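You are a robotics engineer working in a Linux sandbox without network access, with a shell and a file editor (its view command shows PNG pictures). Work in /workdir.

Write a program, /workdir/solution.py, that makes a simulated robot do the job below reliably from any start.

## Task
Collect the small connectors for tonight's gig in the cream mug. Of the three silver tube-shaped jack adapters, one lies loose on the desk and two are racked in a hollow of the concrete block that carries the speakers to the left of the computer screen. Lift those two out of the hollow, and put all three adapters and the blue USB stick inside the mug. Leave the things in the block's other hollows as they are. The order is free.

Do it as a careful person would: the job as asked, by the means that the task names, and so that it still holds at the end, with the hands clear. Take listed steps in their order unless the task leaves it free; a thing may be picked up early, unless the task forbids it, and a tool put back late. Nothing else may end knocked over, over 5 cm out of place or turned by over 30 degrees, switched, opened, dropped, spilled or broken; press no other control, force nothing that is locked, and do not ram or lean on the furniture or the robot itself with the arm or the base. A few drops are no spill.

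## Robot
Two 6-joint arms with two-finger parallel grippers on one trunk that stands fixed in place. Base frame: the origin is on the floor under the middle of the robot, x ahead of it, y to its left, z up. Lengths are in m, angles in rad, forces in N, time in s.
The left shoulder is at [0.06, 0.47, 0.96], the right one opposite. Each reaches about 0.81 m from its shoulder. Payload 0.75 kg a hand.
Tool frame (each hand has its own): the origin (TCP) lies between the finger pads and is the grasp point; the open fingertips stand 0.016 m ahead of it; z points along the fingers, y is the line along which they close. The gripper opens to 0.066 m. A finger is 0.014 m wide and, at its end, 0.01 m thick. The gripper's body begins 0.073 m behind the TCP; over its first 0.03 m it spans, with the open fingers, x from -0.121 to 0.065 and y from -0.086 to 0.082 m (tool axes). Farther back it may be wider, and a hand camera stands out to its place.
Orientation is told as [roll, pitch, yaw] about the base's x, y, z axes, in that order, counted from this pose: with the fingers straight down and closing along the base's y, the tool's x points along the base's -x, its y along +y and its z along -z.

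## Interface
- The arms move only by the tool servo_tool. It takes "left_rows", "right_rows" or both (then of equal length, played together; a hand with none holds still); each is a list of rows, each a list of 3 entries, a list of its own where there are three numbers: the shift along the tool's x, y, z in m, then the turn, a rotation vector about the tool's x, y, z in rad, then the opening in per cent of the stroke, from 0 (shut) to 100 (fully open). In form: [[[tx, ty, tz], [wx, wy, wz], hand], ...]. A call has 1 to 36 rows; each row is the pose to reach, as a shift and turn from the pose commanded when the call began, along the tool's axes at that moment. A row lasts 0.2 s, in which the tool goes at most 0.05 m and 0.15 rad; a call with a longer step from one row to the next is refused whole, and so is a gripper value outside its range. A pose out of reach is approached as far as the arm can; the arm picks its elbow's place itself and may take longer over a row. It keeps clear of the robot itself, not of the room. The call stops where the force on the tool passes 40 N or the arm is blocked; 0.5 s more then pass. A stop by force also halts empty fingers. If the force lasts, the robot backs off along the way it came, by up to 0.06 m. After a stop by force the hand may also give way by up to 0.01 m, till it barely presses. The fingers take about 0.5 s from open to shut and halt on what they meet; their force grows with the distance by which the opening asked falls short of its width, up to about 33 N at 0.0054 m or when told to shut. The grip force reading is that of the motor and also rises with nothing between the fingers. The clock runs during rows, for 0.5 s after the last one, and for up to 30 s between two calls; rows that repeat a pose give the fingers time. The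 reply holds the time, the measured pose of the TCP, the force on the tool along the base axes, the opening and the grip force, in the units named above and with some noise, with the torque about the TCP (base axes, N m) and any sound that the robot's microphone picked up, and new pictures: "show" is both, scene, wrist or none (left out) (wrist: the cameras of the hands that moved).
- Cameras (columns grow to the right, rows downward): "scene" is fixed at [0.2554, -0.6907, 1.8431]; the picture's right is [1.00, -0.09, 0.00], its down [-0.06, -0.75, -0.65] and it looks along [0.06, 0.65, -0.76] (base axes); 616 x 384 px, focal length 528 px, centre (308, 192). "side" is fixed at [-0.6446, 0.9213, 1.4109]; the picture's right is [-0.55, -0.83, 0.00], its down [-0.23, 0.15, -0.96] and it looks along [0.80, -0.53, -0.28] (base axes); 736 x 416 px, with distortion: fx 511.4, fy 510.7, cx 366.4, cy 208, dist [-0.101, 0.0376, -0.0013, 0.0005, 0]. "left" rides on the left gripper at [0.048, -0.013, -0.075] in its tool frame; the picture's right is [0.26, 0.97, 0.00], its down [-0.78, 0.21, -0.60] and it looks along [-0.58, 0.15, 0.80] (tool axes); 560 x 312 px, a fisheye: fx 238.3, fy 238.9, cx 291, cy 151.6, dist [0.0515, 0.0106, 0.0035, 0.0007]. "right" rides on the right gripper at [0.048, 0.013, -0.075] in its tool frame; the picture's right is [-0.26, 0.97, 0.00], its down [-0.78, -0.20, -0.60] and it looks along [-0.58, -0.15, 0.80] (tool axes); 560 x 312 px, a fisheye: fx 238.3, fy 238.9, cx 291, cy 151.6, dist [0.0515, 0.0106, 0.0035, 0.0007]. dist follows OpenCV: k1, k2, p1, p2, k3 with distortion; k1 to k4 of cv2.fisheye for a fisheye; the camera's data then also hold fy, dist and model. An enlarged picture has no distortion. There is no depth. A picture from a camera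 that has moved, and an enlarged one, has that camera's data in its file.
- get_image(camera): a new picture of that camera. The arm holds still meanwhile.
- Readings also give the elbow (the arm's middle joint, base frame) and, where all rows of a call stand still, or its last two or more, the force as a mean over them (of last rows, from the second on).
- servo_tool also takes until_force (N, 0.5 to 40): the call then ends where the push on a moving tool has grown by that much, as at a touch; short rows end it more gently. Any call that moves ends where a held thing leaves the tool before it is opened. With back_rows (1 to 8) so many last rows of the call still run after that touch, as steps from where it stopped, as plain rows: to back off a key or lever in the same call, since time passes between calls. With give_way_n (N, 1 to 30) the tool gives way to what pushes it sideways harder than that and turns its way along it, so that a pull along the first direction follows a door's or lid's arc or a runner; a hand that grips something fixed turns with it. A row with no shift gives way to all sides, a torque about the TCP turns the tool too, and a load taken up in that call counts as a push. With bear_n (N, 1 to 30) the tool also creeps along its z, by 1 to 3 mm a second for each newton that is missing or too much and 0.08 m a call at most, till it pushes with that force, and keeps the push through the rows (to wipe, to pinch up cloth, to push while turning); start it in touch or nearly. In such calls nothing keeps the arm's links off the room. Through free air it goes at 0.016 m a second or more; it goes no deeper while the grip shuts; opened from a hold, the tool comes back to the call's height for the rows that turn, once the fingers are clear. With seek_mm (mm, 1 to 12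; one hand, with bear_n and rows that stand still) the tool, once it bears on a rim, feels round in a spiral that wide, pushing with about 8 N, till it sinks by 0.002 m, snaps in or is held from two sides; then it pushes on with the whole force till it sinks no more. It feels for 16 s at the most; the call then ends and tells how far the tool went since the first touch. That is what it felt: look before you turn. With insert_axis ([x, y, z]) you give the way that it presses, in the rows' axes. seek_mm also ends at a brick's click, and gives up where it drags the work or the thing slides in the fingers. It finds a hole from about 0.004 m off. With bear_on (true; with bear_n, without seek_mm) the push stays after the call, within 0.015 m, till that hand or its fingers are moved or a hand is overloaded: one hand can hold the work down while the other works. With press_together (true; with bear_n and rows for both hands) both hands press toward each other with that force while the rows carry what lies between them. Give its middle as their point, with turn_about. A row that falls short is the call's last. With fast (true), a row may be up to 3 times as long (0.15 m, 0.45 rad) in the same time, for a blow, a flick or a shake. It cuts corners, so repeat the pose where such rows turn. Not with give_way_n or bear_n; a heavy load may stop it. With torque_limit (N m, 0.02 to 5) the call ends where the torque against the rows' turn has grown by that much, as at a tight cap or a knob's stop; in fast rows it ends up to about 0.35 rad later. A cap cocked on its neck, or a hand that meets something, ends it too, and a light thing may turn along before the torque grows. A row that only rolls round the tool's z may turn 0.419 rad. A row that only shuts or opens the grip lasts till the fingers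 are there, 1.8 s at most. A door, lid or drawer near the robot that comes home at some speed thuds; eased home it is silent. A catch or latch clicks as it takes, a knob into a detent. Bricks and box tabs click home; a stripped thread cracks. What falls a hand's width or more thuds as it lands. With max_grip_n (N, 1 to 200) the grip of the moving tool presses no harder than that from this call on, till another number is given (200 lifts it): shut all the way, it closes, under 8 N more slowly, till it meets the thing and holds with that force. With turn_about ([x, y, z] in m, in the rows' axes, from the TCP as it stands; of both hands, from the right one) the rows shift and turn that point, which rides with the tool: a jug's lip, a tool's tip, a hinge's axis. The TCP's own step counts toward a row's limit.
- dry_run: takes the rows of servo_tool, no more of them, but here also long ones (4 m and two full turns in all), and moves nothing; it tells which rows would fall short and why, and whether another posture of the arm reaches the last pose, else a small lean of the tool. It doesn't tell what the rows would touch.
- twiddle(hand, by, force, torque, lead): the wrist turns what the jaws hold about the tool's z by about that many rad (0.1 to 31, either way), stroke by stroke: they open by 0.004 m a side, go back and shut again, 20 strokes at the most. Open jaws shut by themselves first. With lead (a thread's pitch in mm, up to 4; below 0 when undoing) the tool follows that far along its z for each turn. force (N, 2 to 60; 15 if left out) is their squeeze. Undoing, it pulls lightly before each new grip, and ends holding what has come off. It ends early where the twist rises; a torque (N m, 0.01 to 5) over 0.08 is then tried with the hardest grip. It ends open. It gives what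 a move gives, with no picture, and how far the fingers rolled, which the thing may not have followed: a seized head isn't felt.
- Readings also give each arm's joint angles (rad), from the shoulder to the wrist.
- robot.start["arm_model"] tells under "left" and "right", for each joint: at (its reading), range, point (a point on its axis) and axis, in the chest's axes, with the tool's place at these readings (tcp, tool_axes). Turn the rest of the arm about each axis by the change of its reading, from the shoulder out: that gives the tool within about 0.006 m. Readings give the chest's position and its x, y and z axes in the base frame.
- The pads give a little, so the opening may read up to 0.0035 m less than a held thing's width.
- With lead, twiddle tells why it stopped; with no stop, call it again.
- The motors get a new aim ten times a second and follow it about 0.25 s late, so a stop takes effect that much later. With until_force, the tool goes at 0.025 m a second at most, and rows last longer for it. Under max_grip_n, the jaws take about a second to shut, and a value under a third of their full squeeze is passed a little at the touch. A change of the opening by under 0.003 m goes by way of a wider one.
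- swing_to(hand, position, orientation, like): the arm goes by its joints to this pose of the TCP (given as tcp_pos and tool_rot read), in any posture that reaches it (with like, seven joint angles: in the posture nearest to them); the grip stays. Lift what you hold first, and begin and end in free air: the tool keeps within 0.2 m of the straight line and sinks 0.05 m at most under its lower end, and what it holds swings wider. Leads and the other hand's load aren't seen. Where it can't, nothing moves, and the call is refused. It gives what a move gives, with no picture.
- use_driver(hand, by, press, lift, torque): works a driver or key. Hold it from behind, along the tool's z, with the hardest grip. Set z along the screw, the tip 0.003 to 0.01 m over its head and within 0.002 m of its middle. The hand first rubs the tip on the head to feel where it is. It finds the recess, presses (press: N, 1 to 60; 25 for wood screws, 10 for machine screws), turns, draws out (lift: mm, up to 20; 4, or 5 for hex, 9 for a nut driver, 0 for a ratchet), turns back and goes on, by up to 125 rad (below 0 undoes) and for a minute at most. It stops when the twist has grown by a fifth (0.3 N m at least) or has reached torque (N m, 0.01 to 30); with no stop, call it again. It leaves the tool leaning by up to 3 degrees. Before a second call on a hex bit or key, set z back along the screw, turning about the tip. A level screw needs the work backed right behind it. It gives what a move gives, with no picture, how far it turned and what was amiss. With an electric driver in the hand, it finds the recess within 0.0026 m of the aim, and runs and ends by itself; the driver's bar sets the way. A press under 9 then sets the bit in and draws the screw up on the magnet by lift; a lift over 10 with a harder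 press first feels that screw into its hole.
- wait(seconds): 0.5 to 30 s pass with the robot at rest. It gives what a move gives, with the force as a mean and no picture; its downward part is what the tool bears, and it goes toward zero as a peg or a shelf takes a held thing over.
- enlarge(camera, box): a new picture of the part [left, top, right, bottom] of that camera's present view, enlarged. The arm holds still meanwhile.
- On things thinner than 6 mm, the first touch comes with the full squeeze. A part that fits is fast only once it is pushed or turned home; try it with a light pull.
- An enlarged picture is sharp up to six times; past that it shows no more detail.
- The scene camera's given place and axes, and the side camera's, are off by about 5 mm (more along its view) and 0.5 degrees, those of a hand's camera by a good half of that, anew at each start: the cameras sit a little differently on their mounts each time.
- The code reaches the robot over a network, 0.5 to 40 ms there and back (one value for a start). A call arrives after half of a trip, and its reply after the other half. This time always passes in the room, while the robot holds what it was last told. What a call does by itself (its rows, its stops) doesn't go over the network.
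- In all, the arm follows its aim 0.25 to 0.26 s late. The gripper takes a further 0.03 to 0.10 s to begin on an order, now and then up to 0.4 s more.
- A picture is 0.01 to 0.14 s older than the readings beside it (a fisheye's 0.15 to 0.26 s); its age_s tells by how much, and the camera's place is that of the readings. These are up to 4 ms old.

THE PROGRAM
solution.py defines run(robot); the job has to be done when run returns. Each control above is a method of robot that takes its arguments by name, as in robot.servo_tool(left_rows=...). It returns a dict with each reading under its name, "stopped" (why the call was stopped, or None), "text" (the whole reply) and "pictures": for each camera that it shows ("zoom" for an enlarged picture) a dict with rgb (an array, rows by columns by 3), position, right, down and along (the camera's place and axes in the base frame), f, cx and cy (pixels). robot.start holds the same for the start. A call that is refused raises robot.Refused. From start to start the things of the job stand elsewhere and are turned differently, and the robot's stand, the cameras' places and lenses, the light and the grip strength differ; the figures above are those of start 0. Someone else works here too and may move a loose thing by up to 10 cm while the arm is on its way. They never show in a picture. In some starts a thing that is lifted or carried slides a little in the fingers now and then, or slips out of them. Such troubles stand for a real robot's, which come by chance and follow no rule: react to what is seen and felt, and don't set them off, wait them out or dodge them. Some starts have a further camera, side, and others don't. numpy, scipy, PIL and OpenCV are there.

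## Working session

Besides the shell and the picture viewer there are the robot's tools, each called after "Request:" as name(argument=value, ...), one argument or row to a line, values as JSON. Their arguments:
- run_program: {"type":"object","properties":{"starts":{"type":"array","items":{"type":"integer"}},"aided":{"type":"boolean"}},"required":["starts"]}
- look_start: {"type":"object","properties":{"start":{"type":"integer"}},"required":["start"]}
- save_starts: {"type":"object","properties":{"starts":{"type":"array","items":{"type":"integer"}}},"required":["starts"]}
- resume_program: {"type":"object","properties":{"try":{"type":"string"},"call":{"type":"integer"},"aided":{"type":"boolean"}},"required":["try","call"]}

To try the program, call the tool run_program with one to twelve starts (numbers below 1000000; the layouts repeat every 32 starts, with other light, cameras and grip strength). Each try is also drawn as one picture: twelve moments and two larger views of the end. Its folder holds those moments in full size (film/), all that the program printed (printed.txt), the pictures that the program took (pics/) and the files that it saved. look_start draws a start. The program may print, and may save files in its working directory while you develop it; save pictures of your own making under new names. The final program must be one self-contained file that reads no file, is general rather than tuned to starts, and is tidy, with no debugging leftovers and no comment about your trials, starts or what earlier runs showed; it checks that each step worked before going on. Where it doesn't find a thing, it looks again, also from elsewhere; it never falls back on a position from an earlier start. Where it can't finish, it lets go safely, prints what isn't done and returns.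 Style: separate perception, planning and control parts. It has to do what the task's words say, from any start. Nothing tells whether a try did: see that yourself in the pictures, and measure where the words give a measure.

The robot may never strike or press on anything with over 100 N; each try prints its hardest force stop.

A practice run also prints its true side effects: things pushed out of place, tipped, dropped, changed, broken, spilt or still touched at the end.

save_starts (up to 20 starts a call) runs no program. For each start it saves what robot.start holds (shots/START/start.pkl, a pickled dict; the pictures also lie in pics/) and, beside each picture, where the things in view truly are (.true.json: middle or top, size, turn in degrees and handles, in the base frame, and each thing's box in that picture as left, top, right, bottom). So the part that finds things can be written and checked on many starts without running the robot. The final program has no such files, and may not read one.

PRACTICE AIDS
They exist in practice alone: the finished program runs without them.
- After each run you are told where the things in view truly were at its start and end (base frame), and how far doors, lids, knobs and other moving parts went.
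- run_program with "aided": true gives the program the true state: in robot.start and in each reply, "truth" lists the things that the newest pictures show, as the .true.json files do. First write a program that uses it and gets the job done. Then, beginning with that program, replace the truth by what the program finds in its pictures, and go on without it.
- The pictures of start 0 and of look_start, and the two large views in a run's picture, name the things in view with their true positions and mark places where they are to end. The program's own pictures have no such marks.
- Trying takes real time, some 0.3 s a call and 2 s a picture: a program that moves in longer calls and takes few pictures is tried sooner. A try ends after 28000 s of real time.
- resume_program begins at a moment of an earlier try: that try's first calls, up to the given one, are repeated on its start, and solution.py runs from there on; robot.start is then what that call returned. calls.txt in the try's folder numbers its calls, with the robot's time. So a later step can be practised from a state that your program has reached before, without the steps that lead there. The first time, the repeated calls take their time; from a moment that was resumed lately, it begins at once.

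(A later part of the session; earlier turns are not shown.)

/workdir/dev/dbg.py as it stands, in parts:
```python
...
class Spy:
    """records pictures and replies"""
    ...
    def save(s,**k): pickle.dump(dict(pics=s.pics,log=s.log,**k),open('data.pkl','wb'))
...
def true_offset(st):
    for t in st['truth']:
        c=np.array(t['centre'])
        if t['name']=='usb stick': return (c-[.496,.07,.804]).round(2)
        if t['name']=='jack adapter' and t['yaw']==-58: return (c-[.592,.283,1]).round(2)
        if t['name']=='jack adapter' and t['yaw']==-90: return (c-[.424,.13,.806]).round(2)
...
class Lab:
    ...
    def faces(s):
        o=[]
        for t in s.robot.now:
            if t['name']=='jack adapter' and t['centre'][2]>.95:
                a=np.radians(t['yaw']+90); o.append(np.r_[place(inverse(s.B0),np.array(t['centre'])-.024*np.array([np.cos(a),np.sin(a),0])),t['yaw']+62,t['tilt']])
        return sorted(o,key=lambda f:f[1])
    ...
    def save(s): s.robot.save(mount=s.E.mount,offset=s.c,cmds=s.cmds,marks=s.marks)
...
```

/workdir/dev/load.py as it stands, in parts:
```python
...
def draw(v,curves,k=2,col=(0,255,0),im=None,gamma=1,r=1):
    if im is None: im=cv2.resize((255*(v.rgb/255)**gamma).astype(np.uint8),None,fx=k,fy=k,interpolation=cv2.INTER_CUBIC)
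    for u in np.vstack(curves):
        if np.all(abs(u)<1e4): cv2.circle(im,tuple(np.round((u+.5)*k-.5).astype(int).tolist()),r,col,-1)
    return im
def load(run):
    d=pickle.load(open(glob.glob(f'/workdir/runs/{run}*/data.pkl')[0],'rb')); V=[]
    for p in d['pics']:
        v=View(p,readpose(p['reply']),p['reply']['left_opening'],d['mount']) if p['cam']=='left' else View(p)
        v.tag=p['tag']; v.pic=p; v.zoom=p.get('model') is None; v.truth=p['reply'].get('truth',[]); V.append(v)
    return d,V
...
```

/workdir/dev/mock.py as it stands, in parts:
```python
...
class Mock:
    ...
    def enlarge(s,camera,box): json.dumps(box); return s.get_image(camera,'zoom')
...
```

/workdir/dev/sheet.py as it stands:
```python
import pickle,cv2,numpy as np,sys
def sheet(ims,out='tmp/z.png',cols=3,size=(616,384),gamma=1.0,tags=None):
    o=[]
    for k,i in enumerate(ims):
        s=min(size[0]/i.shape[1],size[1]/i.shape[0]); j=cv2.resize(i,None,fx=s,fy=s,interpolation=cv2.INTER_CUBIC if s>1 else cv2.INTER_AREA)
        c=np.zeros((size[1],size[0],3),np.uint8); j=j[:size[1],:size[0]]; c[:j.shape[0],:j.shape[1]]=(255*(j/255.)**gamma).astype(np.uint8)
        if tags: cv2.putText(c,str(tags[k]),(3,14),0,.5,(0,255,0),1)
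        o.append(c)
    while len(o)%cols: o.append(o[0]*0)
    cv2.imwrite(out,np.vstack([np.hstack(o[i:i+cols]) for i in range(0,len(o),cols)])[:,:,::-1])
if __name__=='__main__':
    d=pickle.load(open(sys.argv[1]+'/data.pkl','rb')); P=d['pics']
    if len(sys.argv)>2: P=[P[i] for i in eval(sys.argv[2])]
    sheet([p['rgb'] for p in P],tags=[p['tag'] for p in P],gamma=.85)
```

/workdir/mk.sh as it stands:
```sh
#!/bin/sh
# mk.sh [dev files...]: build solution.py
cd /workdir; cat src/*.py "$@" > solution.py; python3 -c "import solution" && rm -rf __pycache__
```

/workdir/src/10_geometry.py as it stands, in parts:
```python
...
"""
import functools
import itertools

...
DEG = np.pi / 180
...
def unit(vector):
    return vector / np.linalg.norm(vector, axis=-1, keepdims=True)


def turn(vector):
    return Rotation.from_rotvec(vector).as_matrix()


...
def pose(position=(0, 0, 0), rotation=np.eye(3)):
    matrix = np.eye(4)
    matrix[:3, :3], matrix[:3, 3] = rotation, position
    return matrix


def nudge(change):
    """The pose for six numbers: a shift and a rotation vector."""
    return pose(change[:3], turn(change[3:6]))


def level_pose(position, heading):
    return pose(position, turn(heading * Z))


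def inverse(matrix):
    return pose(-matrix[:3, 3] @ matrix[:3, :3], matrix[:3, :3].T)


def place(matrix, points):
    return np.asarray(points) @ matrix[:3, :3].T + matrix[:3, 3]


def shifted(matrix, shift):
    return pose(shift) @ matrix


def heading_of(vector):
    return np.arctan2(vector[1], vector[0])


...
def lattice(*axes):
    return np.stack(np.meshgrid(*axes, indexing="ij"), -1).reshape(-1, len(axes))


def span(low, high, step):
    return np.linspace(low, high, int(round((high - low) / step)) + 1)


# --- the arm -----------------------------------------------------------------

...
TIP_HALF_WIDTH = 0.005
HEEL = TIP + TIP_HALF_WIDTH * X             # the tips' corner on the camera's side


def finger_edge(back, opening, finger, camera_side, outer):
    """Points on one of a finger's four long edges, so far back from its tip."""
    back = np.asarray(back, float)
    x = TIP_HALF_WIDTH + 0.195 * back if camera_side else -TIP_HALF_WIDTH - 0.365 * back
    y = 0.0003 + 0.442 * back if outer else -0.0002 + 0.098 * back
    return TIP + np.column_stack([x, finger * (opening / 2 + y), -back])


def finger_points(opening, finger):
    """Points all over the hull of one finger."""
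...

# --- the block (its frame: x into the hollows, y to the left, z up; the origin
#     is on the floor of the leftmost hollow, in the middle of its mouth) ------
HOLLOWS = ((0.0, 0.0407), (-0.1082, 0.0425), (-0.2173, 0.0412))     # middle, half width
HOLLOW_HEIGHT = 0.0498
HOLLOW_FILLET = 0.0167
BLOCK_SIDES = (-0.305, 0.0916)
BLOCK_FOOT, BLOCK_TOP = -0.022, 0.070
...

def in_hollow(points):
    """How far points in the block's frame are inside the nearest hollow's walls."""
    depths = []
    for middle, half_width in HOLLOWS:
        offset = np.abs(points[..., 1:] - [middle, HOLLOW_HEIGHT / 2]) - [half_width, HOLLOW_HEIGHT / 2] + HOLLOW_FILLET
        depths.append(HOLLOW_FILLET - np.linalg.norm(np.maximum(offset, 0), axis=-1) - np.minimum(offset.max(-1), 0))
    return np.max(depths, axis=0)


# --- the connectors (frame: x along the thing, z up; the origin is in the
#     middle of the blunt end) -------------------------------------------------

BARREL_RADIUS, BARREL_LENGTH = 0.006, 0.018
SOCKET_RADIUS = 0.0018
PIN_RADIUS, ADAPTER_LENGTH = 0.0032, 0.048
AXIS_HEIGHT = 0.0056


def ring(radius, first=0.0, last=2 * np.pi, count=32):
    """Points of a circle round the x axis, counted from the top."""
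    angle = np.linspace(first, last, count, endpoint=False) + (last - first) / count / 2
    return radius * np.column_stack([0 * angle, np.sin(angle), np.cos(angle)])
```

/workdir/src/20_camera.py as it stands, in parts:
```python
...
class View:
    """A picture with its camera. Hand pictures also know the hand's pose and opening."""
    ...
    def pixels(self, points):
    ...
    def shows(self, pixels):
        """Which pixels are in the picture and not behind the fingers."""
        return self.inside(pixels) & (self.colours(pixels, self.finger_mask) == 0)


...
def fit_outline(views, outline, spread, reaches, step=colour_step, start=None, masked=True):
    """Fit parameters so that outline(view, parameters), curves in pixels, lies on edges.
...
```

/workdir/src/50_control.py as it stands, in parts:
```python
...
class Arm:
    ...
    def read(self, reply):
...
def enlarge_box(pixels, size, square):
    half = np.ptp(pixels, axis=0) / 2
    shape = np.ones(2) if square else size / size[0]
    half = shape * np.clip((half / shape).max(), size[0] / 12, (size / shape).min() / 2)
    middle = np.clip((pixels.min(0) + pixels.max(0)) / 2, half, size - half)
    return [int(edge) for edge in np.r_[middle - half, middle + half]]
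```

View /workdir/tmp/z.png

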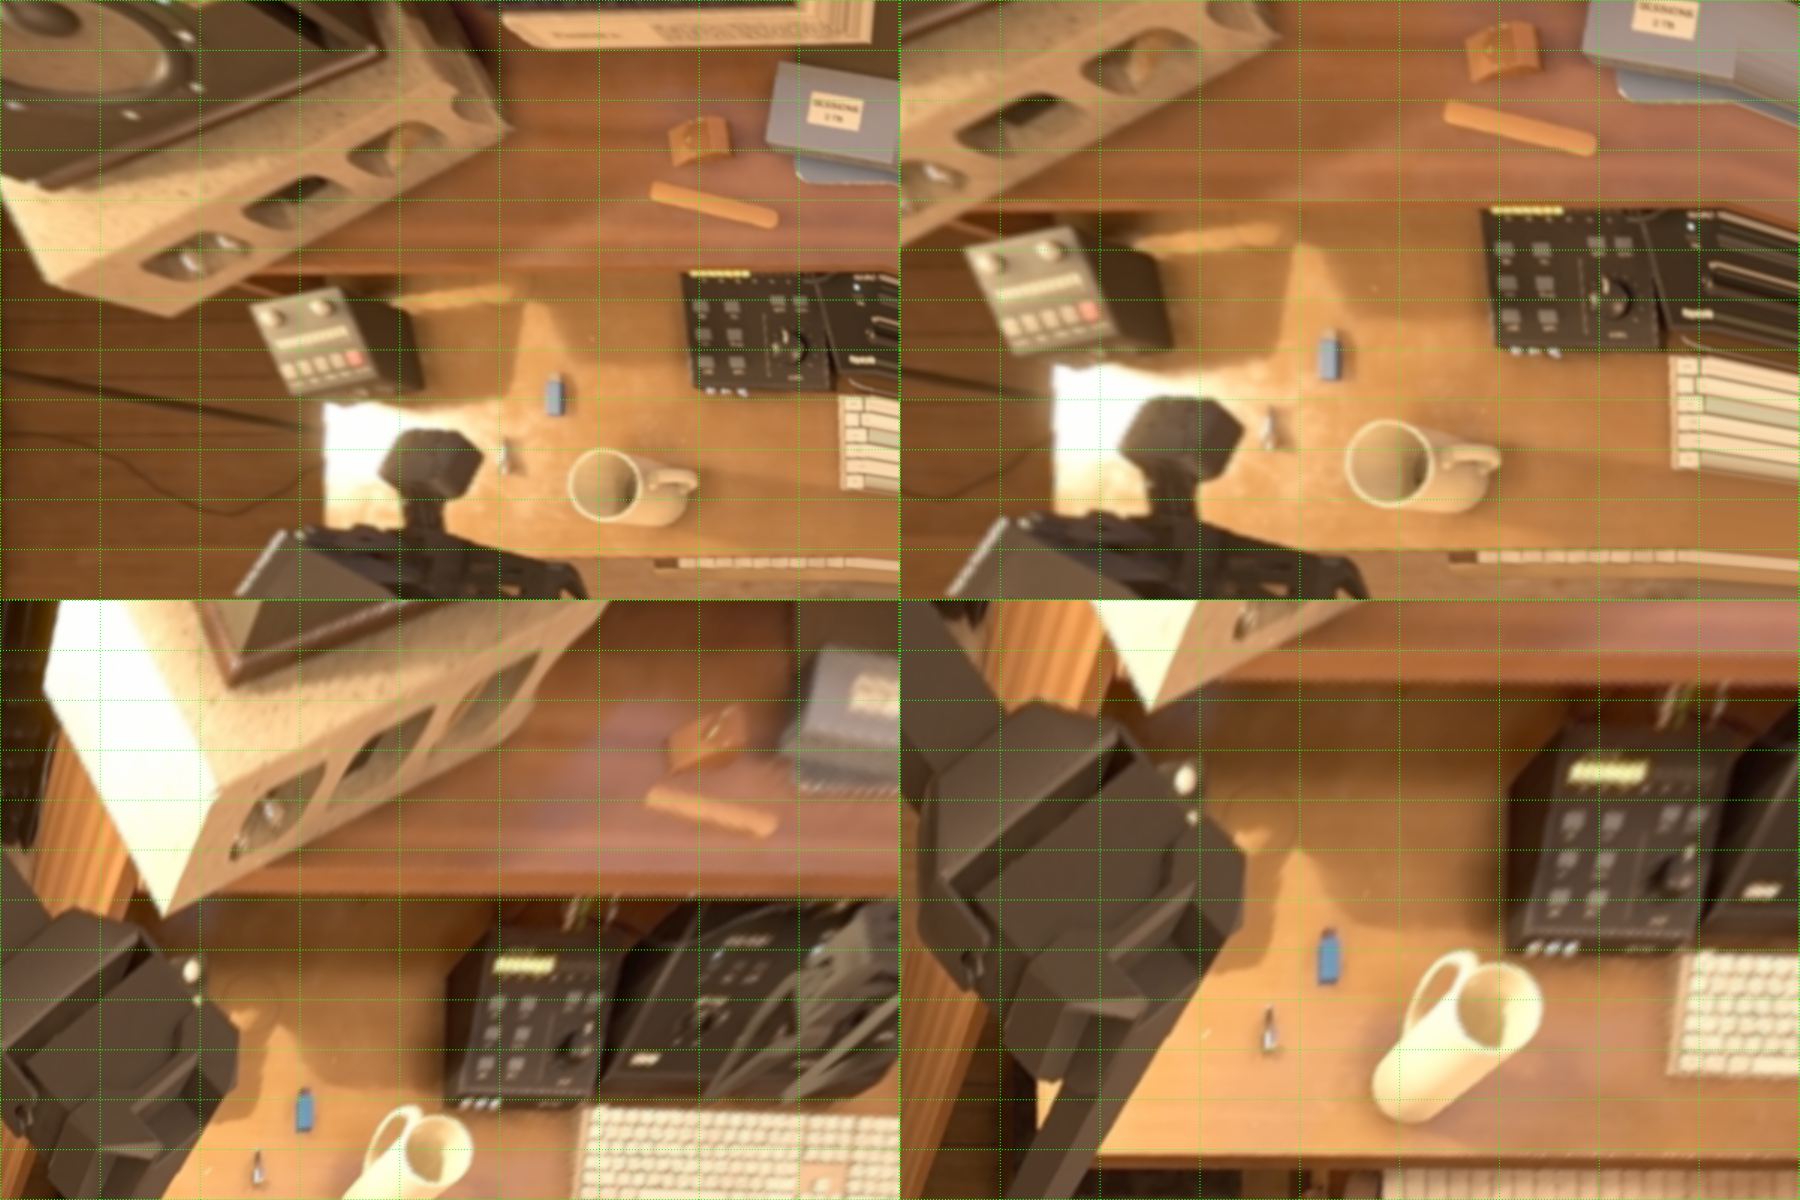

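```bash
cd /workdir; python3 - <<'E'
import glob,json,collections
seen={}
for n in (0,11,21,26,30,5,8,24,3,4,7,10,13,14,15):
    for f in glob.glob(f'shots/{n}/pics/*.true.json'):
        for t in json.load(open(f))['things']:
            if 'moves' not in t and t['name'] not in seen: seen[t['name']]=(n,t['centre'],t.get('size'),t.get('yaw'))
for k,v in seen.items(): print(k,v)
E
cat > dev/e10.py <<'E'
def run(robot):
    robot=Spy(robot); c=true_offset(robot.start); v=View(robot.start['pictures']['scene'])
    for P in ([.66,-.21,.975],[.68,-.4,.975],[.6,.0,.8]):
        r=robot.enlarge(camera='scene',box=enlarge_box(v.pixels(c+P+lattice((-.1,.1),(-.11,.11),[0])),v.size,False))
        print([(t['name'],t['centre'],t.get('size')) for t in r['truth'] if 'moves' not in t])
    robot.save(mount=np.eye(4),offset=c)
E
sed -i 's/^            if .left_tcp_pos. in rest: s.rd=rest/            if "left_tcp_pos" in rest or not hasattr(s,"rd"): s.rd=rest/' dev/dbg.py; sed -i 's/s.tag=..; s.truth={};/s.tag=""; s.rd={}; s.truth={};/' dev/dbg.py; ./mk.sh dev/dbg.py dev/e10.py
```

```text
jack adapter (0, [0.592, 0.283, 1.0], [0.013, 0.011, 0.048], -58.0)
mug (0, [0.379, -0.068, 0.847], [0.116, 0.078, 0.095], -79.0)
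usb stick (0, [0.496, 0.07, 0.804], [0.018, 0.009, 0.052], -90.0)
```

Request:
run_program(
  starts=[32],
  aided=true,
)

```text
start 32: the program ran to its end; ended at 0 s after 3 calls; force stops 0; side effects: none; picture: runs/019_start32/film.png
truly, at the start (base frame, m): jack adapter middle [0.592, 0.283, 1.0], turned -58.0 degrees; mug middle [0.379, -0.068, 0.847], turned -79.0 degrees; jack adapter middle [0.614, 0.25, 1.0], turned -60.0 degrees; jack adapter middle [0.424, 0.13, 0.806], turned -90.0 degrees; usb stick middle [0.496, 0.07, 0.804], turned -90.0 degrees; ctrl key middle [0.39, -0.289, 0.807], slid to -0.0 (shut 0.0, open 0.002); shift key middle [0.408, -0.299, 0.809], slid to -0.0 (shut 0.0, open 0.002); fn key middle [0.389, -0.313, 0.807], slid to -0.0 (shut 0.0, open 0.002); floor lamp switch middle [0.535, 0.93, 0.991], turned to 24.0 degrees (shut 0.0, open 24.0); caps key middle [0.426, -0.295, 0.81], slid to -0.0 (shut 0.0, open 0.002); tab key middle [0.444, -0.293, 0.812], slid to -0.0 (shut 0.0, open 0.002); interface mute button middle [0.525, -0.164, 0.836], slid to -0.0 (shut 0.0, open 0.002); interface link button middle [0.525, -0.129, 0.836], slid to -0.0 (shut 0.0, open 0.002); tick key middle [0.462, -0.289, 0.814], slid to -0.0 (shut 0.0, open 0.002); a key middle [0.425, -0.321, 0.81], slid to -0.0 (shut 0.0, open 0.002); interface level dial middle [0.538, -0.231, 0.846], turned to 130.0 degrees (shut 0.0, open 270.0)
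truly, at the end (base frame, m): jack adapter middle [0.592, 0.283, 1.0], turned -58.0 degrees; mug middle [0.379, -0.068, 0.847], turned -79.0 degrees; jack adapter middle [0.614, 0.25, 1.0], turned -60.0 degrees; jack adapter middle [0.424, 0.13, 0.806], turned -90.0 degrees; usb stick middle [0.496, 0.07, 0.804], turned -90.0 degrees; ctrl key middle [0.39, -0.289, 0.807], slid to -0.0 (shut 0.0, open 0.002); shift key middle [0.408, -0.299, 0.809], slid to -0.0 (shut 0.0, open 0.002); fn key middle [0.389, -0.313, 0.807], slid to -0.0 (shut 0.0, open 0.002); floor lamp switch middle [0.535, 0.93, 0.991], turned to 24.0 degrees (shut 0.0, open 24.0); caps key middle [0.426, -0.295, 0.81], slid to -0.0 (shut 0.0, open 0.002); tab key middle [0.444, -0.293, 0.812], slid to -0.0 (shut 0.0, open 0.002); interface mute button middle [0.525, -0.164, 0.836], slid to -0.0 (shut 0.0, open 0.002); interface link button middle [0.525, -0.129, 0.836], slid to -0.0 (shut 0.0, open 0.002); tick key middle [0.462, -0.289, 0.814], slid to -0.0 (shut 0.0, open 0.002); a key middle [0.425, -0.321, 0.81], slid to -0.0 (shut 0.0, open 0.002); interface level dial middle [0.538, -0.231, 0.846], turned to 130.0 degrees (shut 0.0, open 270.0)
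truly, parts that move: ctrl key slides from 0 (shut) to 2 (open) mm: -0 at the start, -0 to -0 on the way, -0 at the end; shift key slides from 0 (shut) to 2 (open) mm: -0 at the start, -0 to -0 on the way, -0 at the end; fn key slides from 0 (shut) to 2 (open) mm: -0 at the start, -0 to -0 on the way, -0 at the end; floor lamp switch turns from 0 (shut) to 24 (open) degrees: 24 at the start, 24 to 24 on the way, 24 at the end; caps key slides from 0 (shut) to 2 (open) mm: -0 at the start, -0 to -0 on the way, -0 at the end; tab key slides from 0 (shut) to 2 (open) mm: -0 at the start, -0 to -0 on the way, -0 at the end; interface mute button slides from 0 (shut) to 2 (open) mm: -0 at the start, -0 to -0 on the way, -0 at the end; interface link button slides from 0 (shut) to 2 (open) mm: -0 at the start, -0 to -0 on the way, -0 at the end
[('jack adapter', [0.592, 0.283, 1.0], [0.013, 0.011, 0.048]), ('mug', [0.379, -0.068, 0.847], [0.116, 0.078, 0.095]), ('jack adapter', [0.614, 0.25, 1.0], [0.013, 0.011, 0.048]), ('jack adapter', [0.424, 0.13, 0.806], [0.013, 0.011, 0.048]), ('usb stick', [0.496, 0.07, 0.804], [0.018, 0.009, 0.052])]
[('jack adapter', [0.592, 0.283, 1.0], [0.013, 0.011, 0.048]), ('mug', [0.379, -0.068, 0.847], [0.116, 0.078, 0.095]), ('jack adapter', [0.614, 0.25, 1.0], [0.013, 0.011, 0.048]), ('jack adapter', [0.424, 0.13, 0.806], [0.013, 0.011, 0.048]), ('usb stick', [0.496, 0.07, 0.804], [0.018, 0.009, 0.052])]
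[('jack adapter', [0.592, 0.283, 1.0], [0.013, 0.011, 0.048]), ('mug', [0.379, -0.068, 0.847], [0.116, 0.078, 0.095]), ('jack adapter', [0.614, 0.25, 1.0], [0.013, 0.011, 0.048]), ('jack adapter', [0.424, 0.13, 0.806], [0.013, 0.011, 0.048]), ('usb stick', [0.496, 0.07, 0.804], [0.018, 0.009, 0.052])]
```

```bash
cd /workdir; python3 dev/sheet.py runs/019_start32
```

```text
(no output)
```

View /workdir/tmp/z.png

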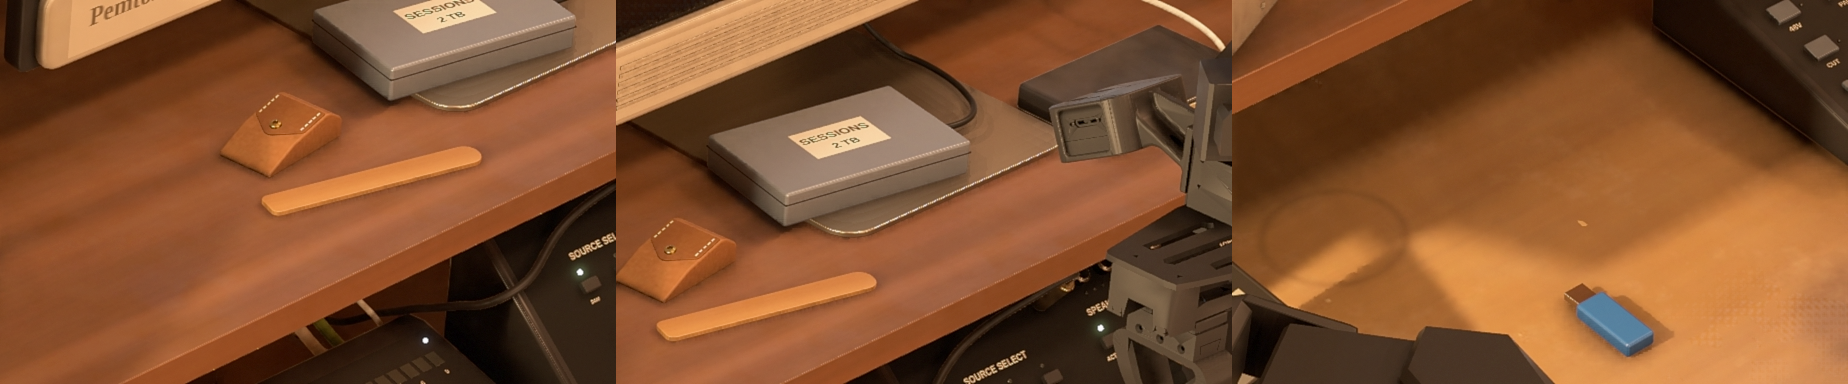

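```bash
cd /workdir
python3 - <<'E'
s=open('src/10_geometry.py').read()
s=s.replace("import functools\n","import dataclasses\nimport functools\n")
s=s.replace('''# --- the arm ---''','''def box_points(low, high, step):
    """Points all over the faces of a box."""
    points = lattice(*[np.linspace(a, b, int((b - a) / step) + 2) for a, b in zip(low, high)])
    return points[((points == low) | (points == high)).any(1)]


def corner_distance(*beyond):
    """The signed distance from a solid, given how far a point is beyond each of its faces."""
    beyond = np.array(np.broadcast_arrays(*beyond))
    return np.linalg.norm(np.maximum(beyond, 0), axis=0) + np.minimum(beyond.max(0), 0)


def box_distance(points, low, high):
    return corner_distance(*np.moveaxis(np.maximum(low - points, points - high), -1, 0))


def circle(radius, height=0.0, count=48):
    angle = np.arange(count) * 2 * np.pi / count
    return np.column_stack([radius * np.cos(angle), radius * np.sin(angle), height + 0 * angle])


# --- the arm ---''')
s=s.replace('''def finger_edge(''','''CAMERA = np.array([0.048, -0.013, -0.075])
FREE_SIGHT = unit(np.array([-0.27, 0.06, 0.96]))    # the middle of what it sees past the fingers
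HAND_BODY = np.vstack([
    box_points((-0.022, -0.086, -0.102), (0.022, 0.086, -0.072), 0.02),     # the fingers' rail
    box_points((-0.121, -0.025, -0.135), (-0.03, 0.025, -0.09), 0.02),      # the bracket
    box_points((0.02, -0.028, -0.095), (0.066, 0.002, -0.068), 0.02),       # the camera
    *[circle(0.038, -back, 10) for back in (0.12, 0.15, 0.18, 0.21)]])      # the wrist


def finger_edge(''').replace("camera's side\n\n\nCAMERA","camera's side\nCAMERA")
s=s.replace('''# --- the block (its''','''def fingers(opening):
    return np.vstack([finger_points(opening, finger) for finger in (1, -1)])


def hand_points(opening):
    return np.vstack([fingers(opening), HAND_BODY])


# --- the block (its''')
old=s[s.index('def in_hollow'):]
new='''def in_hollow(points):
    """How far points in the block's frame are inside the nearest hollow's walls."""
    up = np.abs(points[..., 2] - HOLLOW_HEIGHT / 2) - HOLLOW_HEIGHT / 2 + HOLLOW_FILLET
    return np.max([HOLLOW_FILLET - corner_distance(np.abs(points[..., 1] - middle) - half_width + HOLLOW_FILLET, up)
                   for middle, half_width in HOLLOWS], axis=0)


# --- the workplace (its frame: the block's origin, turned square to the desk) -

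BLOCK_SKEW = 28 * DEG
DESK_LEVEL = -0.194
FURNITURE = (       # turn, low corner, high corner
    (BLOCK_SKEW, (0.0, BLOCK_SIDES[0], BLOCK_FOOT), (0.3, BLOCK_SIDES[1], 0.8)),    # block and speakers
    (0.0, (0.0, -1.5, -0.05), (0.5, 0.11, -0.015)),                                 # shelf
    (0.0, (0.0, 0.07, -0.2), (0.5, 0.11, -0.02)),                                   # its side
    (12 * DEG, (-0.085, -0.013, -0.2), (0.02, 0.09, -0.098)),                       # recorder
    (0.0, (-0.085, -1.5, -0.2), (0.2, -0.355, -0.13)),                              # audio interface
    (0.0, (-0.205, -1.5, -0.2), (0.0, -0.52, -0.17)))                               # keyboard


# --- the mug (its frame: x towards the handle, the origin under its middle) ---

MUG_HEIGHT, MUG_RADIUS, MUG_BORE = 0.095, 0.039, 0.035
HANDLE_BOX = ((0.0, -0.009, 0.018), (0.078, 0.009, 0.088))
HANDLE_LOOP = np.array([(0.05, 0, 0.08), (0.06, 0, 0.078), (0.068, 0, 0.07), (0.072, 0, 0.056), (0.068, 0, 0.042)])


# --- the connectors (frame: x along the thing, z up; the origin is in the
#     middle of the blunt end) -------------------------------------------------

@dataclasses.dataclass(frozen=True)
class Shape:
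    """A thick body with a thin plug."""
    name: str
    length: float
    body_length: float
    width: float
    height: float
    plug_width: float
    grip_at: float
    blue: bool

    def parts(self):
        """The body's and the plug's box."""
        body, plug = np.array([0, self.width, self.height]) / 2, np.array([0, self.plug_width, self.height / 2]) / 2
        return (-body, body + self.body_length * X), (self.body_length * X - plug, plug + self.length * X)

    def points(self):
        return np.vstack([box_points(low, high, 0.02) for low, high in self.parts()])


ADAPTER = Shape("jack adapter", 0.048, 0.018, 0.0125, 0.0113, 0.0064, 0.011, False)
STICK = Shape("USB stick", 0.052, 0.040, 0.018, 0.009, 0.012, 0.017, True)
AXIS_HEIGHT = ADAPTER.height / 2
BARREL_RADIUS, SOCKET_RADIUS, PIN_RADIUS = 0.006, 0.0018, ADAPTER.plug_width / 2


@dataclasses.dataclass
class Connector:
    shape: Shape
    pose: np.ndarray

    def points(self):
        return place(self.pose, self.shape.points())

    def at(self, along):
        return place(self.pose, along * X)

    def middle(self):
        return self.at(self.shape.length / 2)

    def seen_from(self, frame):
        return Connector(self.shape, inverse(frame) @ self.pose)


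def ring(radius, first=0.0, last=2 * np.pi, count=32):
    """Points of a circle round the x axis, counted from the top."""
    angle = np.linspace(first, last, count, endpoint=False) + (last - first) / count / 2
    return radius * np.column_stack([0 * angle, np.sin(angle), np.cos(angle)])
'''
s=s.replace(old,new)
open('src/10_geometry.py','w').write(s)
E
cat > src/30_desk.py <<'E'


# --- the things on the desk --------------------------------------------------

def top_view(view, middle, reach, cell):
    """The picture laid on a level plane: the places, their colours and which of them it shows."""
    steps = span(-reach, reach, cell)
    places = (middle + lattice(steps, steps, [0])).reshape(len(steps), -1, 3)
    pixels = view.pixels(places)
    return places, view.colours(pixels), view.shows(pixels)


def coolness(colours):
    """Blue against red. The wood of the desk is the warmest thing, in light and in shade."""
    return np.log((colours[..., 2] + 10) / (colours[..., 0] + 10))


def ramp(values, low, high):
    return np.clip((values - low) / (high - low), 0, 1).astype(np.float32)


def mean_under(kernel, values, seen, least=0.6):
    """The mean of the seen values under a kernel; it sinks where too few are seen."""
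    kernel = (kernel / kernel.sum()).astype(np.float32)
    sums = cv2.filter2D(np.dstack([values * seen, seen]).astype(np.float32), -1, kernel, borderType=cv2.BORDER_CONSTANT)
    return sums[..., 0] / np.maximum(sums[..., 1], least)


def find_connectors(view, shape, around, reach, cell, count=1):
    """Connectors that lie within reach of a point of the desk: (merit, connector), best first."""
    margin = 0.036
    places, colours, seen = top_view(view, around + shape.height / 2 * Z, reach + margin, cell)
    if seen.mean() < 0.05:
        return []
    cool = coolness(colours)
    wood = np.percentile(cool[seen], 10)
    patch = np.ones((int(0.013 / cell) * 2 + 1,) * 2, np.uint8)
    ground = cv2.morphologyEx(cv2.GaussianBlur(np.where(seen, cool, 2), (0, 0), 0.001 / cell), cv2.MORPH_OPEN, patch)
    blue = ramp(cool - wood, 1.1, 1.6)
    odd = ramp(cool - ground, 0.1, 0.35)
    clutter = np.maximum(odd, ramp(ground - wood, 0.45, 0.7))
    body_look = blue if shape.blue else odd - blue

    steps = span(-margin, margin, cell)
    offsets = lattice(steps, steps, [0]).reshape(len(steps), -1, 3)
    headings = np.arange(0, 2 * np.pi, cell / 0.008)
    merits = []
    for heading in headings:
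        local = offsets @ turn(heading * Z) + shape.length / 2 * X
        body, plug = (box_distance(local, *box) for box in shape.parts())
        outside = np.minimum(body, plug)
        thick, thin = mean_under(body < 0, body_look, seen), mean_under(plug < 0, odd - blue, seen)
        near = 1 - mean_under((outside > 0.002) & (outside < 0.008), 1 - clutter, seen, 0.4)
        fill = 0.85 * thick + 0.15 * thin if shape.blue else np.sqrt(np.maximum(thick * thin, 0))
        merits.append(fill - near)
    merit, best_heading = np.max(merits, 0), np.argmax(merits, 0)
    merit[np.abs(places - around).max(-1) > reach] = -1
    found = []
    for _ in range(count):
        best = np.unravel_index(merit.argmax(), merit.shape)
        lying = level_pose(places[best], headings[best_heading[best]]) @ pose(-shape.length / 2 * X)
        found.append((merit[best], Connector(shape, lying)))
        merit[np.linalg.norm(places - places[best], axis=-1) < 0.025] = -1
    return found


def creaminess(colours, wood):
    return ramp(coolness(colours) - wood, 0.25, 0.55) * ramp(colours[..., 1], 90, 190) * (colours[..., 0] > colours[..., 2])


def fit_mug(view, guess):
    """The mug's pose from its rim, and the merit of the fit."""
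    def outline(view, change):
        rim = pose(place(guess, MUG_HEIGHT * Z)) @ nudge(np.r_[change, 0])
        return [view.pixels(place(rim, edge)) for edge in (circle(MUG_RADIUS), circle(MUG_BORE)[::-1])]

    change, merit = fit_outline([view], outline, [0.008, 0.008, 0.012, 0.04, 0.04],
                                (0.025, 0.02, 0.014, 0.01, 0.007, 0.005), rising_step)
    return shifted(guess, change[:3]), merit


def find_mug(view, around, reach):
    """The upright mug within reach of a point of the desk, and the merit of the fit."""
    cell, fits = 0.0015, []
    steps = span(-0.048, 0.048, cell)
    radius = np.hypot(*np.meshgrid(steps, steps))
    for rise in (-0.012, 0, 0.012):
        places, colours, seen = top_view(view, around + (MUG_HEIGHT + rise) * Z, reach + 0.048, cell)
        if seen.mean() < 0.05:
            continue
        cream = creaminess(colours, np.percentile(coolness(colours[seen]), 10))
        rim, outside, inside = (mean_under((radius > low) & (radius < high), cream, seen) for low, high in
                                ((MUG_BORE, MUG_RADIUS), (MUG_RADIUS + 0.002, 0.047), (0.026, MUG_BORE - 0.002)))
        score = (rim - 0.5 * (outside + inside)) * (np.abs(places - around)[..., :2].max(-1) <= reach)
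        best = np.unravel_index(score.argmax(), score.shape)
        mug, merit = fit_mug(view, pose(places[best] - MUG_HEIGHT * Z))
        fits.append((mug, min(merit, 3 * score[best])))
    return max(fits, key=lambda fit: fit[1], default=(None, 0))


def with_handle(view, mug):
    """The mug's pose, turned to where the picture shows its handle or cannot show it."""
    body = np.vstack([circle(MUG_RADIUS + 0.002, height) for height in (0, MUG_HEIGHT)])
    covered = np.zeros(view.rgb.shape[:2], np.uint8)
    cv2.fillConvexPoly(covered, cv2.convexHull(view.pixels(place(mug, body)).astype(np.int32)), 255)
    turned = [level_pose(mug[:3, 3], heading) for heading in np.arange(0, 360, 3) * DEG]
    pixels = view.pixels(np.array([place(option, HANDLE_LOOP) for option in turned]))
    seen, colours = view.shows(pixels) & (view.colours(pixels, covered) == 0), view.colours(pixels)
    cream = creaminess(colours, np.percentile(coolness(colours), 10))
    score = np.where(seen, cream, 0.3).mean(1)
    return turned[np.argmax(sum(np.roll(score, shift) for shift in range(-2, 3)))]
E
cat > tmp/a.py <<'E'
exec(open('dev/load.py').read())
ims=[]
for r in ('011_start40','011_start52','011_start33','011_start36'):
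    d,V=load(r); c=d['offset']; mug=[t for t in V[20].truth if t['name']=='mug'][0]; a=np.radians(mug['yaw']); M=np.array(mug['centre'])-[.019*np.cos(a),.019*np.sin(a),.047]
    for i in (8,9,10,13,15,17,20):
        v=V[i]; o=f'{r[-2:]} {i} '
        for sh,P in ((ADAPTER,[.424,.13,.806]),(STICK,[.496,.07,.804])):
            t=time.time(); F=find_connectors(v,sh,c+[.45,.1,.8],.1 if v.zoom else .2,.001 if v.zoom else .0015,2)
            o+=' | '.join('%.2f %s %d'%(m,((k.middle()-c-P)[:2]*1e3).round().astype(int),round(heading_of(k.pose[:3,0])/DEG)) for m,k in F[:1])+' (%.2f) %.1fs || '%(F[1][0] if F else 0,time.time()-t)
        G,m=find_mug(v,c+[.42,.03,.8],.18)
        if G is not None:
            G=with_handle(v,G); o+='mug %.2f %s %d/%d'%(m,((G[:3,3]-M)*1e3).round().astype(int),heading_of(G[:3,0])/DEG,mug['yaw'])
            if m>.3: ims.append(draw(v,[v.pixels(place(G,p)) for p in(circle(MUG_RADIUS,.095),circle(MUG_BORE,.095),HANDLE_LOOP)]))
        print(o)
sheet(ims[:12],cols=4,size=(480,380))
E
python3 tmp/a.py
```

```text
40 8 0.76 [7 1] 0 (0.71) 1.9s || 0.81 [ 7 -1] 0 (0.33) 1.9s || mug 0.79 [ 5  1 -1] 53/88
40 9 0.82 [6 1] -2 (0.73) 1.5s || 0.93 [9 1] 0 (0.44) 1.4s || mug 0.74 [ 5  1 -1] 66/88
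40 10 0.22 [195 103] -70 (0.20) 1.9s || 0.79 [7 1] 0 (0.37) 1.9s || mug 0.23 [ 206 -195   -1] 119/88
40 13 0.59 [11 -4] -2 (0.50) 1.5s || 0.05 [-56  61] -174 (0.03) 1.5s || 
40 15 0.70 [ 8 -6] -2 (0.47) 1.5s || 0.12 [-60  55] 179 (0.06) 1.5s || 
40 17 0.00 [ 95 -87] 21 (0.00) 1.5s || 0.86 [-2 -3] 179 (0.49) 1.5s || 
40 20 0.85 [9 1] 0 (0.80) 1.9s || 0.64 [1 1] 172 (0.30) 1.9s || mug 0.78 [4 3 6] 87/88
52 8 0.81 [1 2] 0 (0.63) 2.3s || 0.79 [1 2] 0 (0.33) 1.9s || mug 0.68 [0 7 0] -162/113
52 9 0.77 [2 3] -2 (0.36) 1.5s || 0.94 [2 4] 0 (0.42) 1.5s || mug 0.12 [-17  30 -12] 132/113
52 10 0.74 [  45 -151] -16 (0.66) 1.8s || 0.74 [3 2] 0 (0.34) 1.9s || mug 0.72 [-2  6  3] 114/113
52 13 0.69 [1 3] -2 (0.41) 1.5s || 0.21 [-11  12] 158 (0.13) 1.5s || 
52 15 0.66 [0 2] -2 (0.25) 1.5s || 0.13 [-65  59] 172 (0.10) 1.5s || 
52 17 0.01 [116 -85] 158 (0.00) 1.5s || 0.83 [2 3] 0 (0.41) 1.5s || 
52 20 0.69 [  45 -146] -16 (0.64) 1.9s || 0.75 [3 4] 0 (0.35) 1.9s || mug 0.72 [-2  6  3] 114/113
33 8 0.74 [ -9 -82] -48 (0.66) 1.9s || 0.74 [ 3 14] 0 (0.31) 1.9s || mug 0.71 [7 2 2] -84/-85
33 9 0.77 [-1  8] 7 (0.69) 1.5s || 0.90 [ 3 15] 7 (0.40) 1.6s || mug 0.66 [8 2 1] -81/-85
33 10 0.62 [  15 -109] 64 (0.53) 2.0s || 0.71 [-8 14] 0 (0.22) 1.9s || mug 0.65 [-3  3  2] -78/-85
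33 13 0.77 [ 76 -45] 179 (0.66) 1.5s || 0.74 [ 0 12] 179 (0.19) 1.5s || 
33 15 0.68 [6 6] 7 (0.49) 1.5s || 0.37 [ 0 13] 179 (0.14) 1.5s || 
33 17 0.04 [ 48 -51] 86 (0.01) 1.5s || 0.86 [-8  5] -174 (0.44) 1.4s || 
33 20 0.78 [-8 14] 0 (0.76) 1.8s || 0.69 [-3 20] 0 (0.24) 1.9s || mug 0.71 [0 7 2] -78/-85
36 8 0.72 [  22 -119] -48 (0.70) 1.9s || 0.81 [-3  5] 0 (0.32) 1.8s || mug 0.69 [-4 10 -2] -126/91
36 9 0.79 [1 7] -2 (0.70) 1.5s || 0.93 [-2  6] -2 (0.42) 1.5s || mug 0.69 [-4 10 -2] 87/91
36 10 0.62 [  51 -151] 54 (0.60) 1.8s || 0.77 [4 4] 0 (0.33) 1.9s || mug 0.71 [-1  6  1] 87/91
36 13 0.71 [1 5] -2 (0.59) 1.6s || 0.36 [-2 10] 7 (0.17) 1.7s || 
36 15 0.64 [0 4] -2 (0.27) 1.6s || 0.13 [-65  64] 179 (0.10) 1.5s || 
36 17 0.63 [  60 -100] -59 (0.55) 1.6s || 0.84 [-9  6] 179 (0.45) 1.5s || 
36 20 0.72 [ -54 -131] -81 (0.64) 1.9s || 0.76 [1 4] 0 (0.32) 2.1s || mug 0.72 [-2  8  1] 87/91
```

```bash
cd /workdir; cat > tmp/a.py <<'E'
exec(open('dev/load.py').read())
ims=[]
for r in ('011_start40','011_start52','011_start33','011_start36'):
    d,V=load(r); c=d['offset']; mug=[t for t in V[20].truth if t['name']=='mug'][0]; a=np.radians(mug['yaw']); M=np.array(mug['centre'])-[.019*np.cos(a),.019*np.sin(a),.047]
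    for i in (9,13,17):
        v=V[i]; pl,col,seen=top_view(v,c+[.45,.1,.805],.136,.001); wood=np.percentile(coolness(col[seen]),10); o=f'{r[-2:]} {i} wood {wood:.2f} '
        for sh,P in ((ADAPTER,[.424,.13,.8]),(STICK,[.496,.07,.8])):
            F=find_connectors(v,sh,c+P,.02,.001)
            if F and F[0][0]>.55:
                k=F[0][1]
                for lo,hi in sh.parts():
                    p=place(k.pose,lattice(span(lo[0]+.001,hi[0]-.001,.001),span(lo[1]+.001,hi[1]-.001,.001),[0])); cc=v.colours(v.pixels(p))
                    o+=' | '+str(np.percentile(coolness(cc)-wood,[10,50,90]).round(2))+' G'+str(np.percentile(cc[:,1],[10,50,90]).round())
        print(o)
    v=V[20]; G,m=find_mug(v,c+[.42,.03,.8],.18)
    for rr,z in((.037,.095),(.03,.095),(.015,.095),(.039,.05)):
        p=v.pixels(place(G,circle(rr,z))); cc=v.colours(p)[v.shows(p)]; print('   mug',rr,z,np.percentile(coolness(cc)-wood,[10,50,90]).round(2),np.percentile(cc[:,1],[10,50,90]).round(),end='')
    print()
    G=with_handle(v,G); ims.append(draw(v,[v.pixels(place(G,p)) for p in(circle(MUG_RADIUS,.095),circle(MUG_BORE,.095),HANDLE_LOOP)],k=4)[:700,500:1500])
d,V=load('011_start52'); v=V[11]; G,m=find_mug(v,d['offset']+[.42,-.03,.8],.08); G=with_handle(v,G); print(m);  ims.append(draw(v,[v.pixels(place(G,p)) for p in(circle(MUG_RADIUS,.095),circle(MUG_BORE,.095),HANDLE_LOOP,circle(MUG_RADIUS))],k=2,r=2)[100:800,200:1000])
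sheet(ims,cols=3,size=(640,460))
E
python3 tmp/a.py
```

```text
40 9 wood -1.27  | [0.25 0.54 1.  ] G[108. 135. 216.] | [0.22 0.71 1.06] G[ 74. 112. 167.] | [1.64 1.86 1.88] G[108. 109. 117.] | [0.49 0.6  0.74] G[54. 55. 61.]
40 13 wood -1.24  | [0.23 0.62 1.23] G[ 77. 110. 220.] | [0.11 0.31 0.61] G[ 42.  72. 117.]
40 17 wood -1.31  | [1.84 1.92 1.94] G[ 94.  97. 103.] | [0.17 0.2  1.27] G[ 45.  80. 108.]
   mug 0.037 0.095 [0.9  1.01 1.12] [222. 237. 247.]   mug 0.03 0.095 [0.24 0.43 1.  ] [ 65. 142. 243.]   mug 0.015 0.095 [0.24 0.33 0.43] [ 52.  97. 112.]   mug 0.039 0.05 [0.27 0.49 0.86] [101. 153. 227.]
52 9 wood -1.33  | [0.35 0.64 1.2 ] G[125. 164. 249.] | [0.21 0.6  1.03] G[ 80. 108. 182.] | [1.6  1.9  1.91] G[122. 124. 132.] | [0.28 0.4  0.69] G[56. 57. 82.]
52 13 wood -1.28  | [0.1  0.52 1.26] G[ 94. 137. 254.] | [0.16 0.36 0.78] G[ 55.  85. 146.]
52 17 wood -1.35  | [1.55 1.91 1.93] G[ 95.  98. 113.] | [0.07 0.09 0.63] G[44. 49. 89.]
   mug 0.037 0.095 [0.93 1.07 1.14] [234. 250. 254.]   mug 0.03 0.095 [0.26 0.46 1.02] [ 95. 176. 255.]   mug 0.015 0.095 [0.29 0.37 0.4 ] [ 92. 121. 140.]   mug 0.039 0.05 [0.29 0.54 0.96] [115. 168. 253.]
33 9 wood -1.28  | [0.32 0.65 1.09] G[124. 167. 236.] | [0.17 0.69 1.06] G[ 90. 121. 180.] | [1.62 1.88 1.9 ] G[109. 119. 129.] | [0.29 0.5  0.71] G[57. 59. 80.]
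33 13 wood -1.26  | [0.08 0.53 1.21] G[ 76.  97. 222.] | [0.18 0.36 0.77] G[ 46.  72. 120.] | [1.61 1.91 1.93] G[101. 103. 112.] | [0.11 0.61 1.27] G[ 34.  48. 104.]
33 17 wood -1.30  | [1.76 1.89 1.92] G[ 93.  97. 101.] | [0.14 0.16 1.12] G[ 39.  81. 110.]
   mug 0.037 0.095 [0.79 0.97 1.11] [217. 240. 253.]   mug 0.03 0.095 [0.23 0.4  0.91] [ 69. 149. 244.]   mug 0.015 0.095 [0.26 0.34 0.44] [ 66. 106. 121.]   mug 0.039 0.05 [0.33 0.42 0.94] [123. 155. 245.]
36 9 wood -1.29  | [0.35 0.56 1.04] G[123. 159. 232.] | [0.21 0.64 1.06] G[ 77. 115. 183.] | [1.65 1.88 1.9 ] G[117. 121. 127.] | [0.36 0.51 0.67] G[57. 59. 65.]
36 13 wood -1.26  | [0.1  0.51 1.17] G[ 91. 128. 241.] | [0.18 0.36 0.85] G[ 48.  81. 131.]
36 17 wood -1.30  | [1.77 1.89 1.91] G[113. 119. 125.] | [0.14 0.16 1.2 ] G[ 50. 106. 129.]
   mug 0.037 0.095 [0.83 0.99 1.08] [222. 239. 251.]   mug 0.03 0.095 [0.22 0.42 0.93] [ 63. 146. 243.]   mug 0.015 0.095 [0.24 0.35 0.44] [ 51.  94. 114.]   mug 0.039 0.05 [0.29 0.47 0.83] [104. 160. 225.]
0.6760405625378816
```

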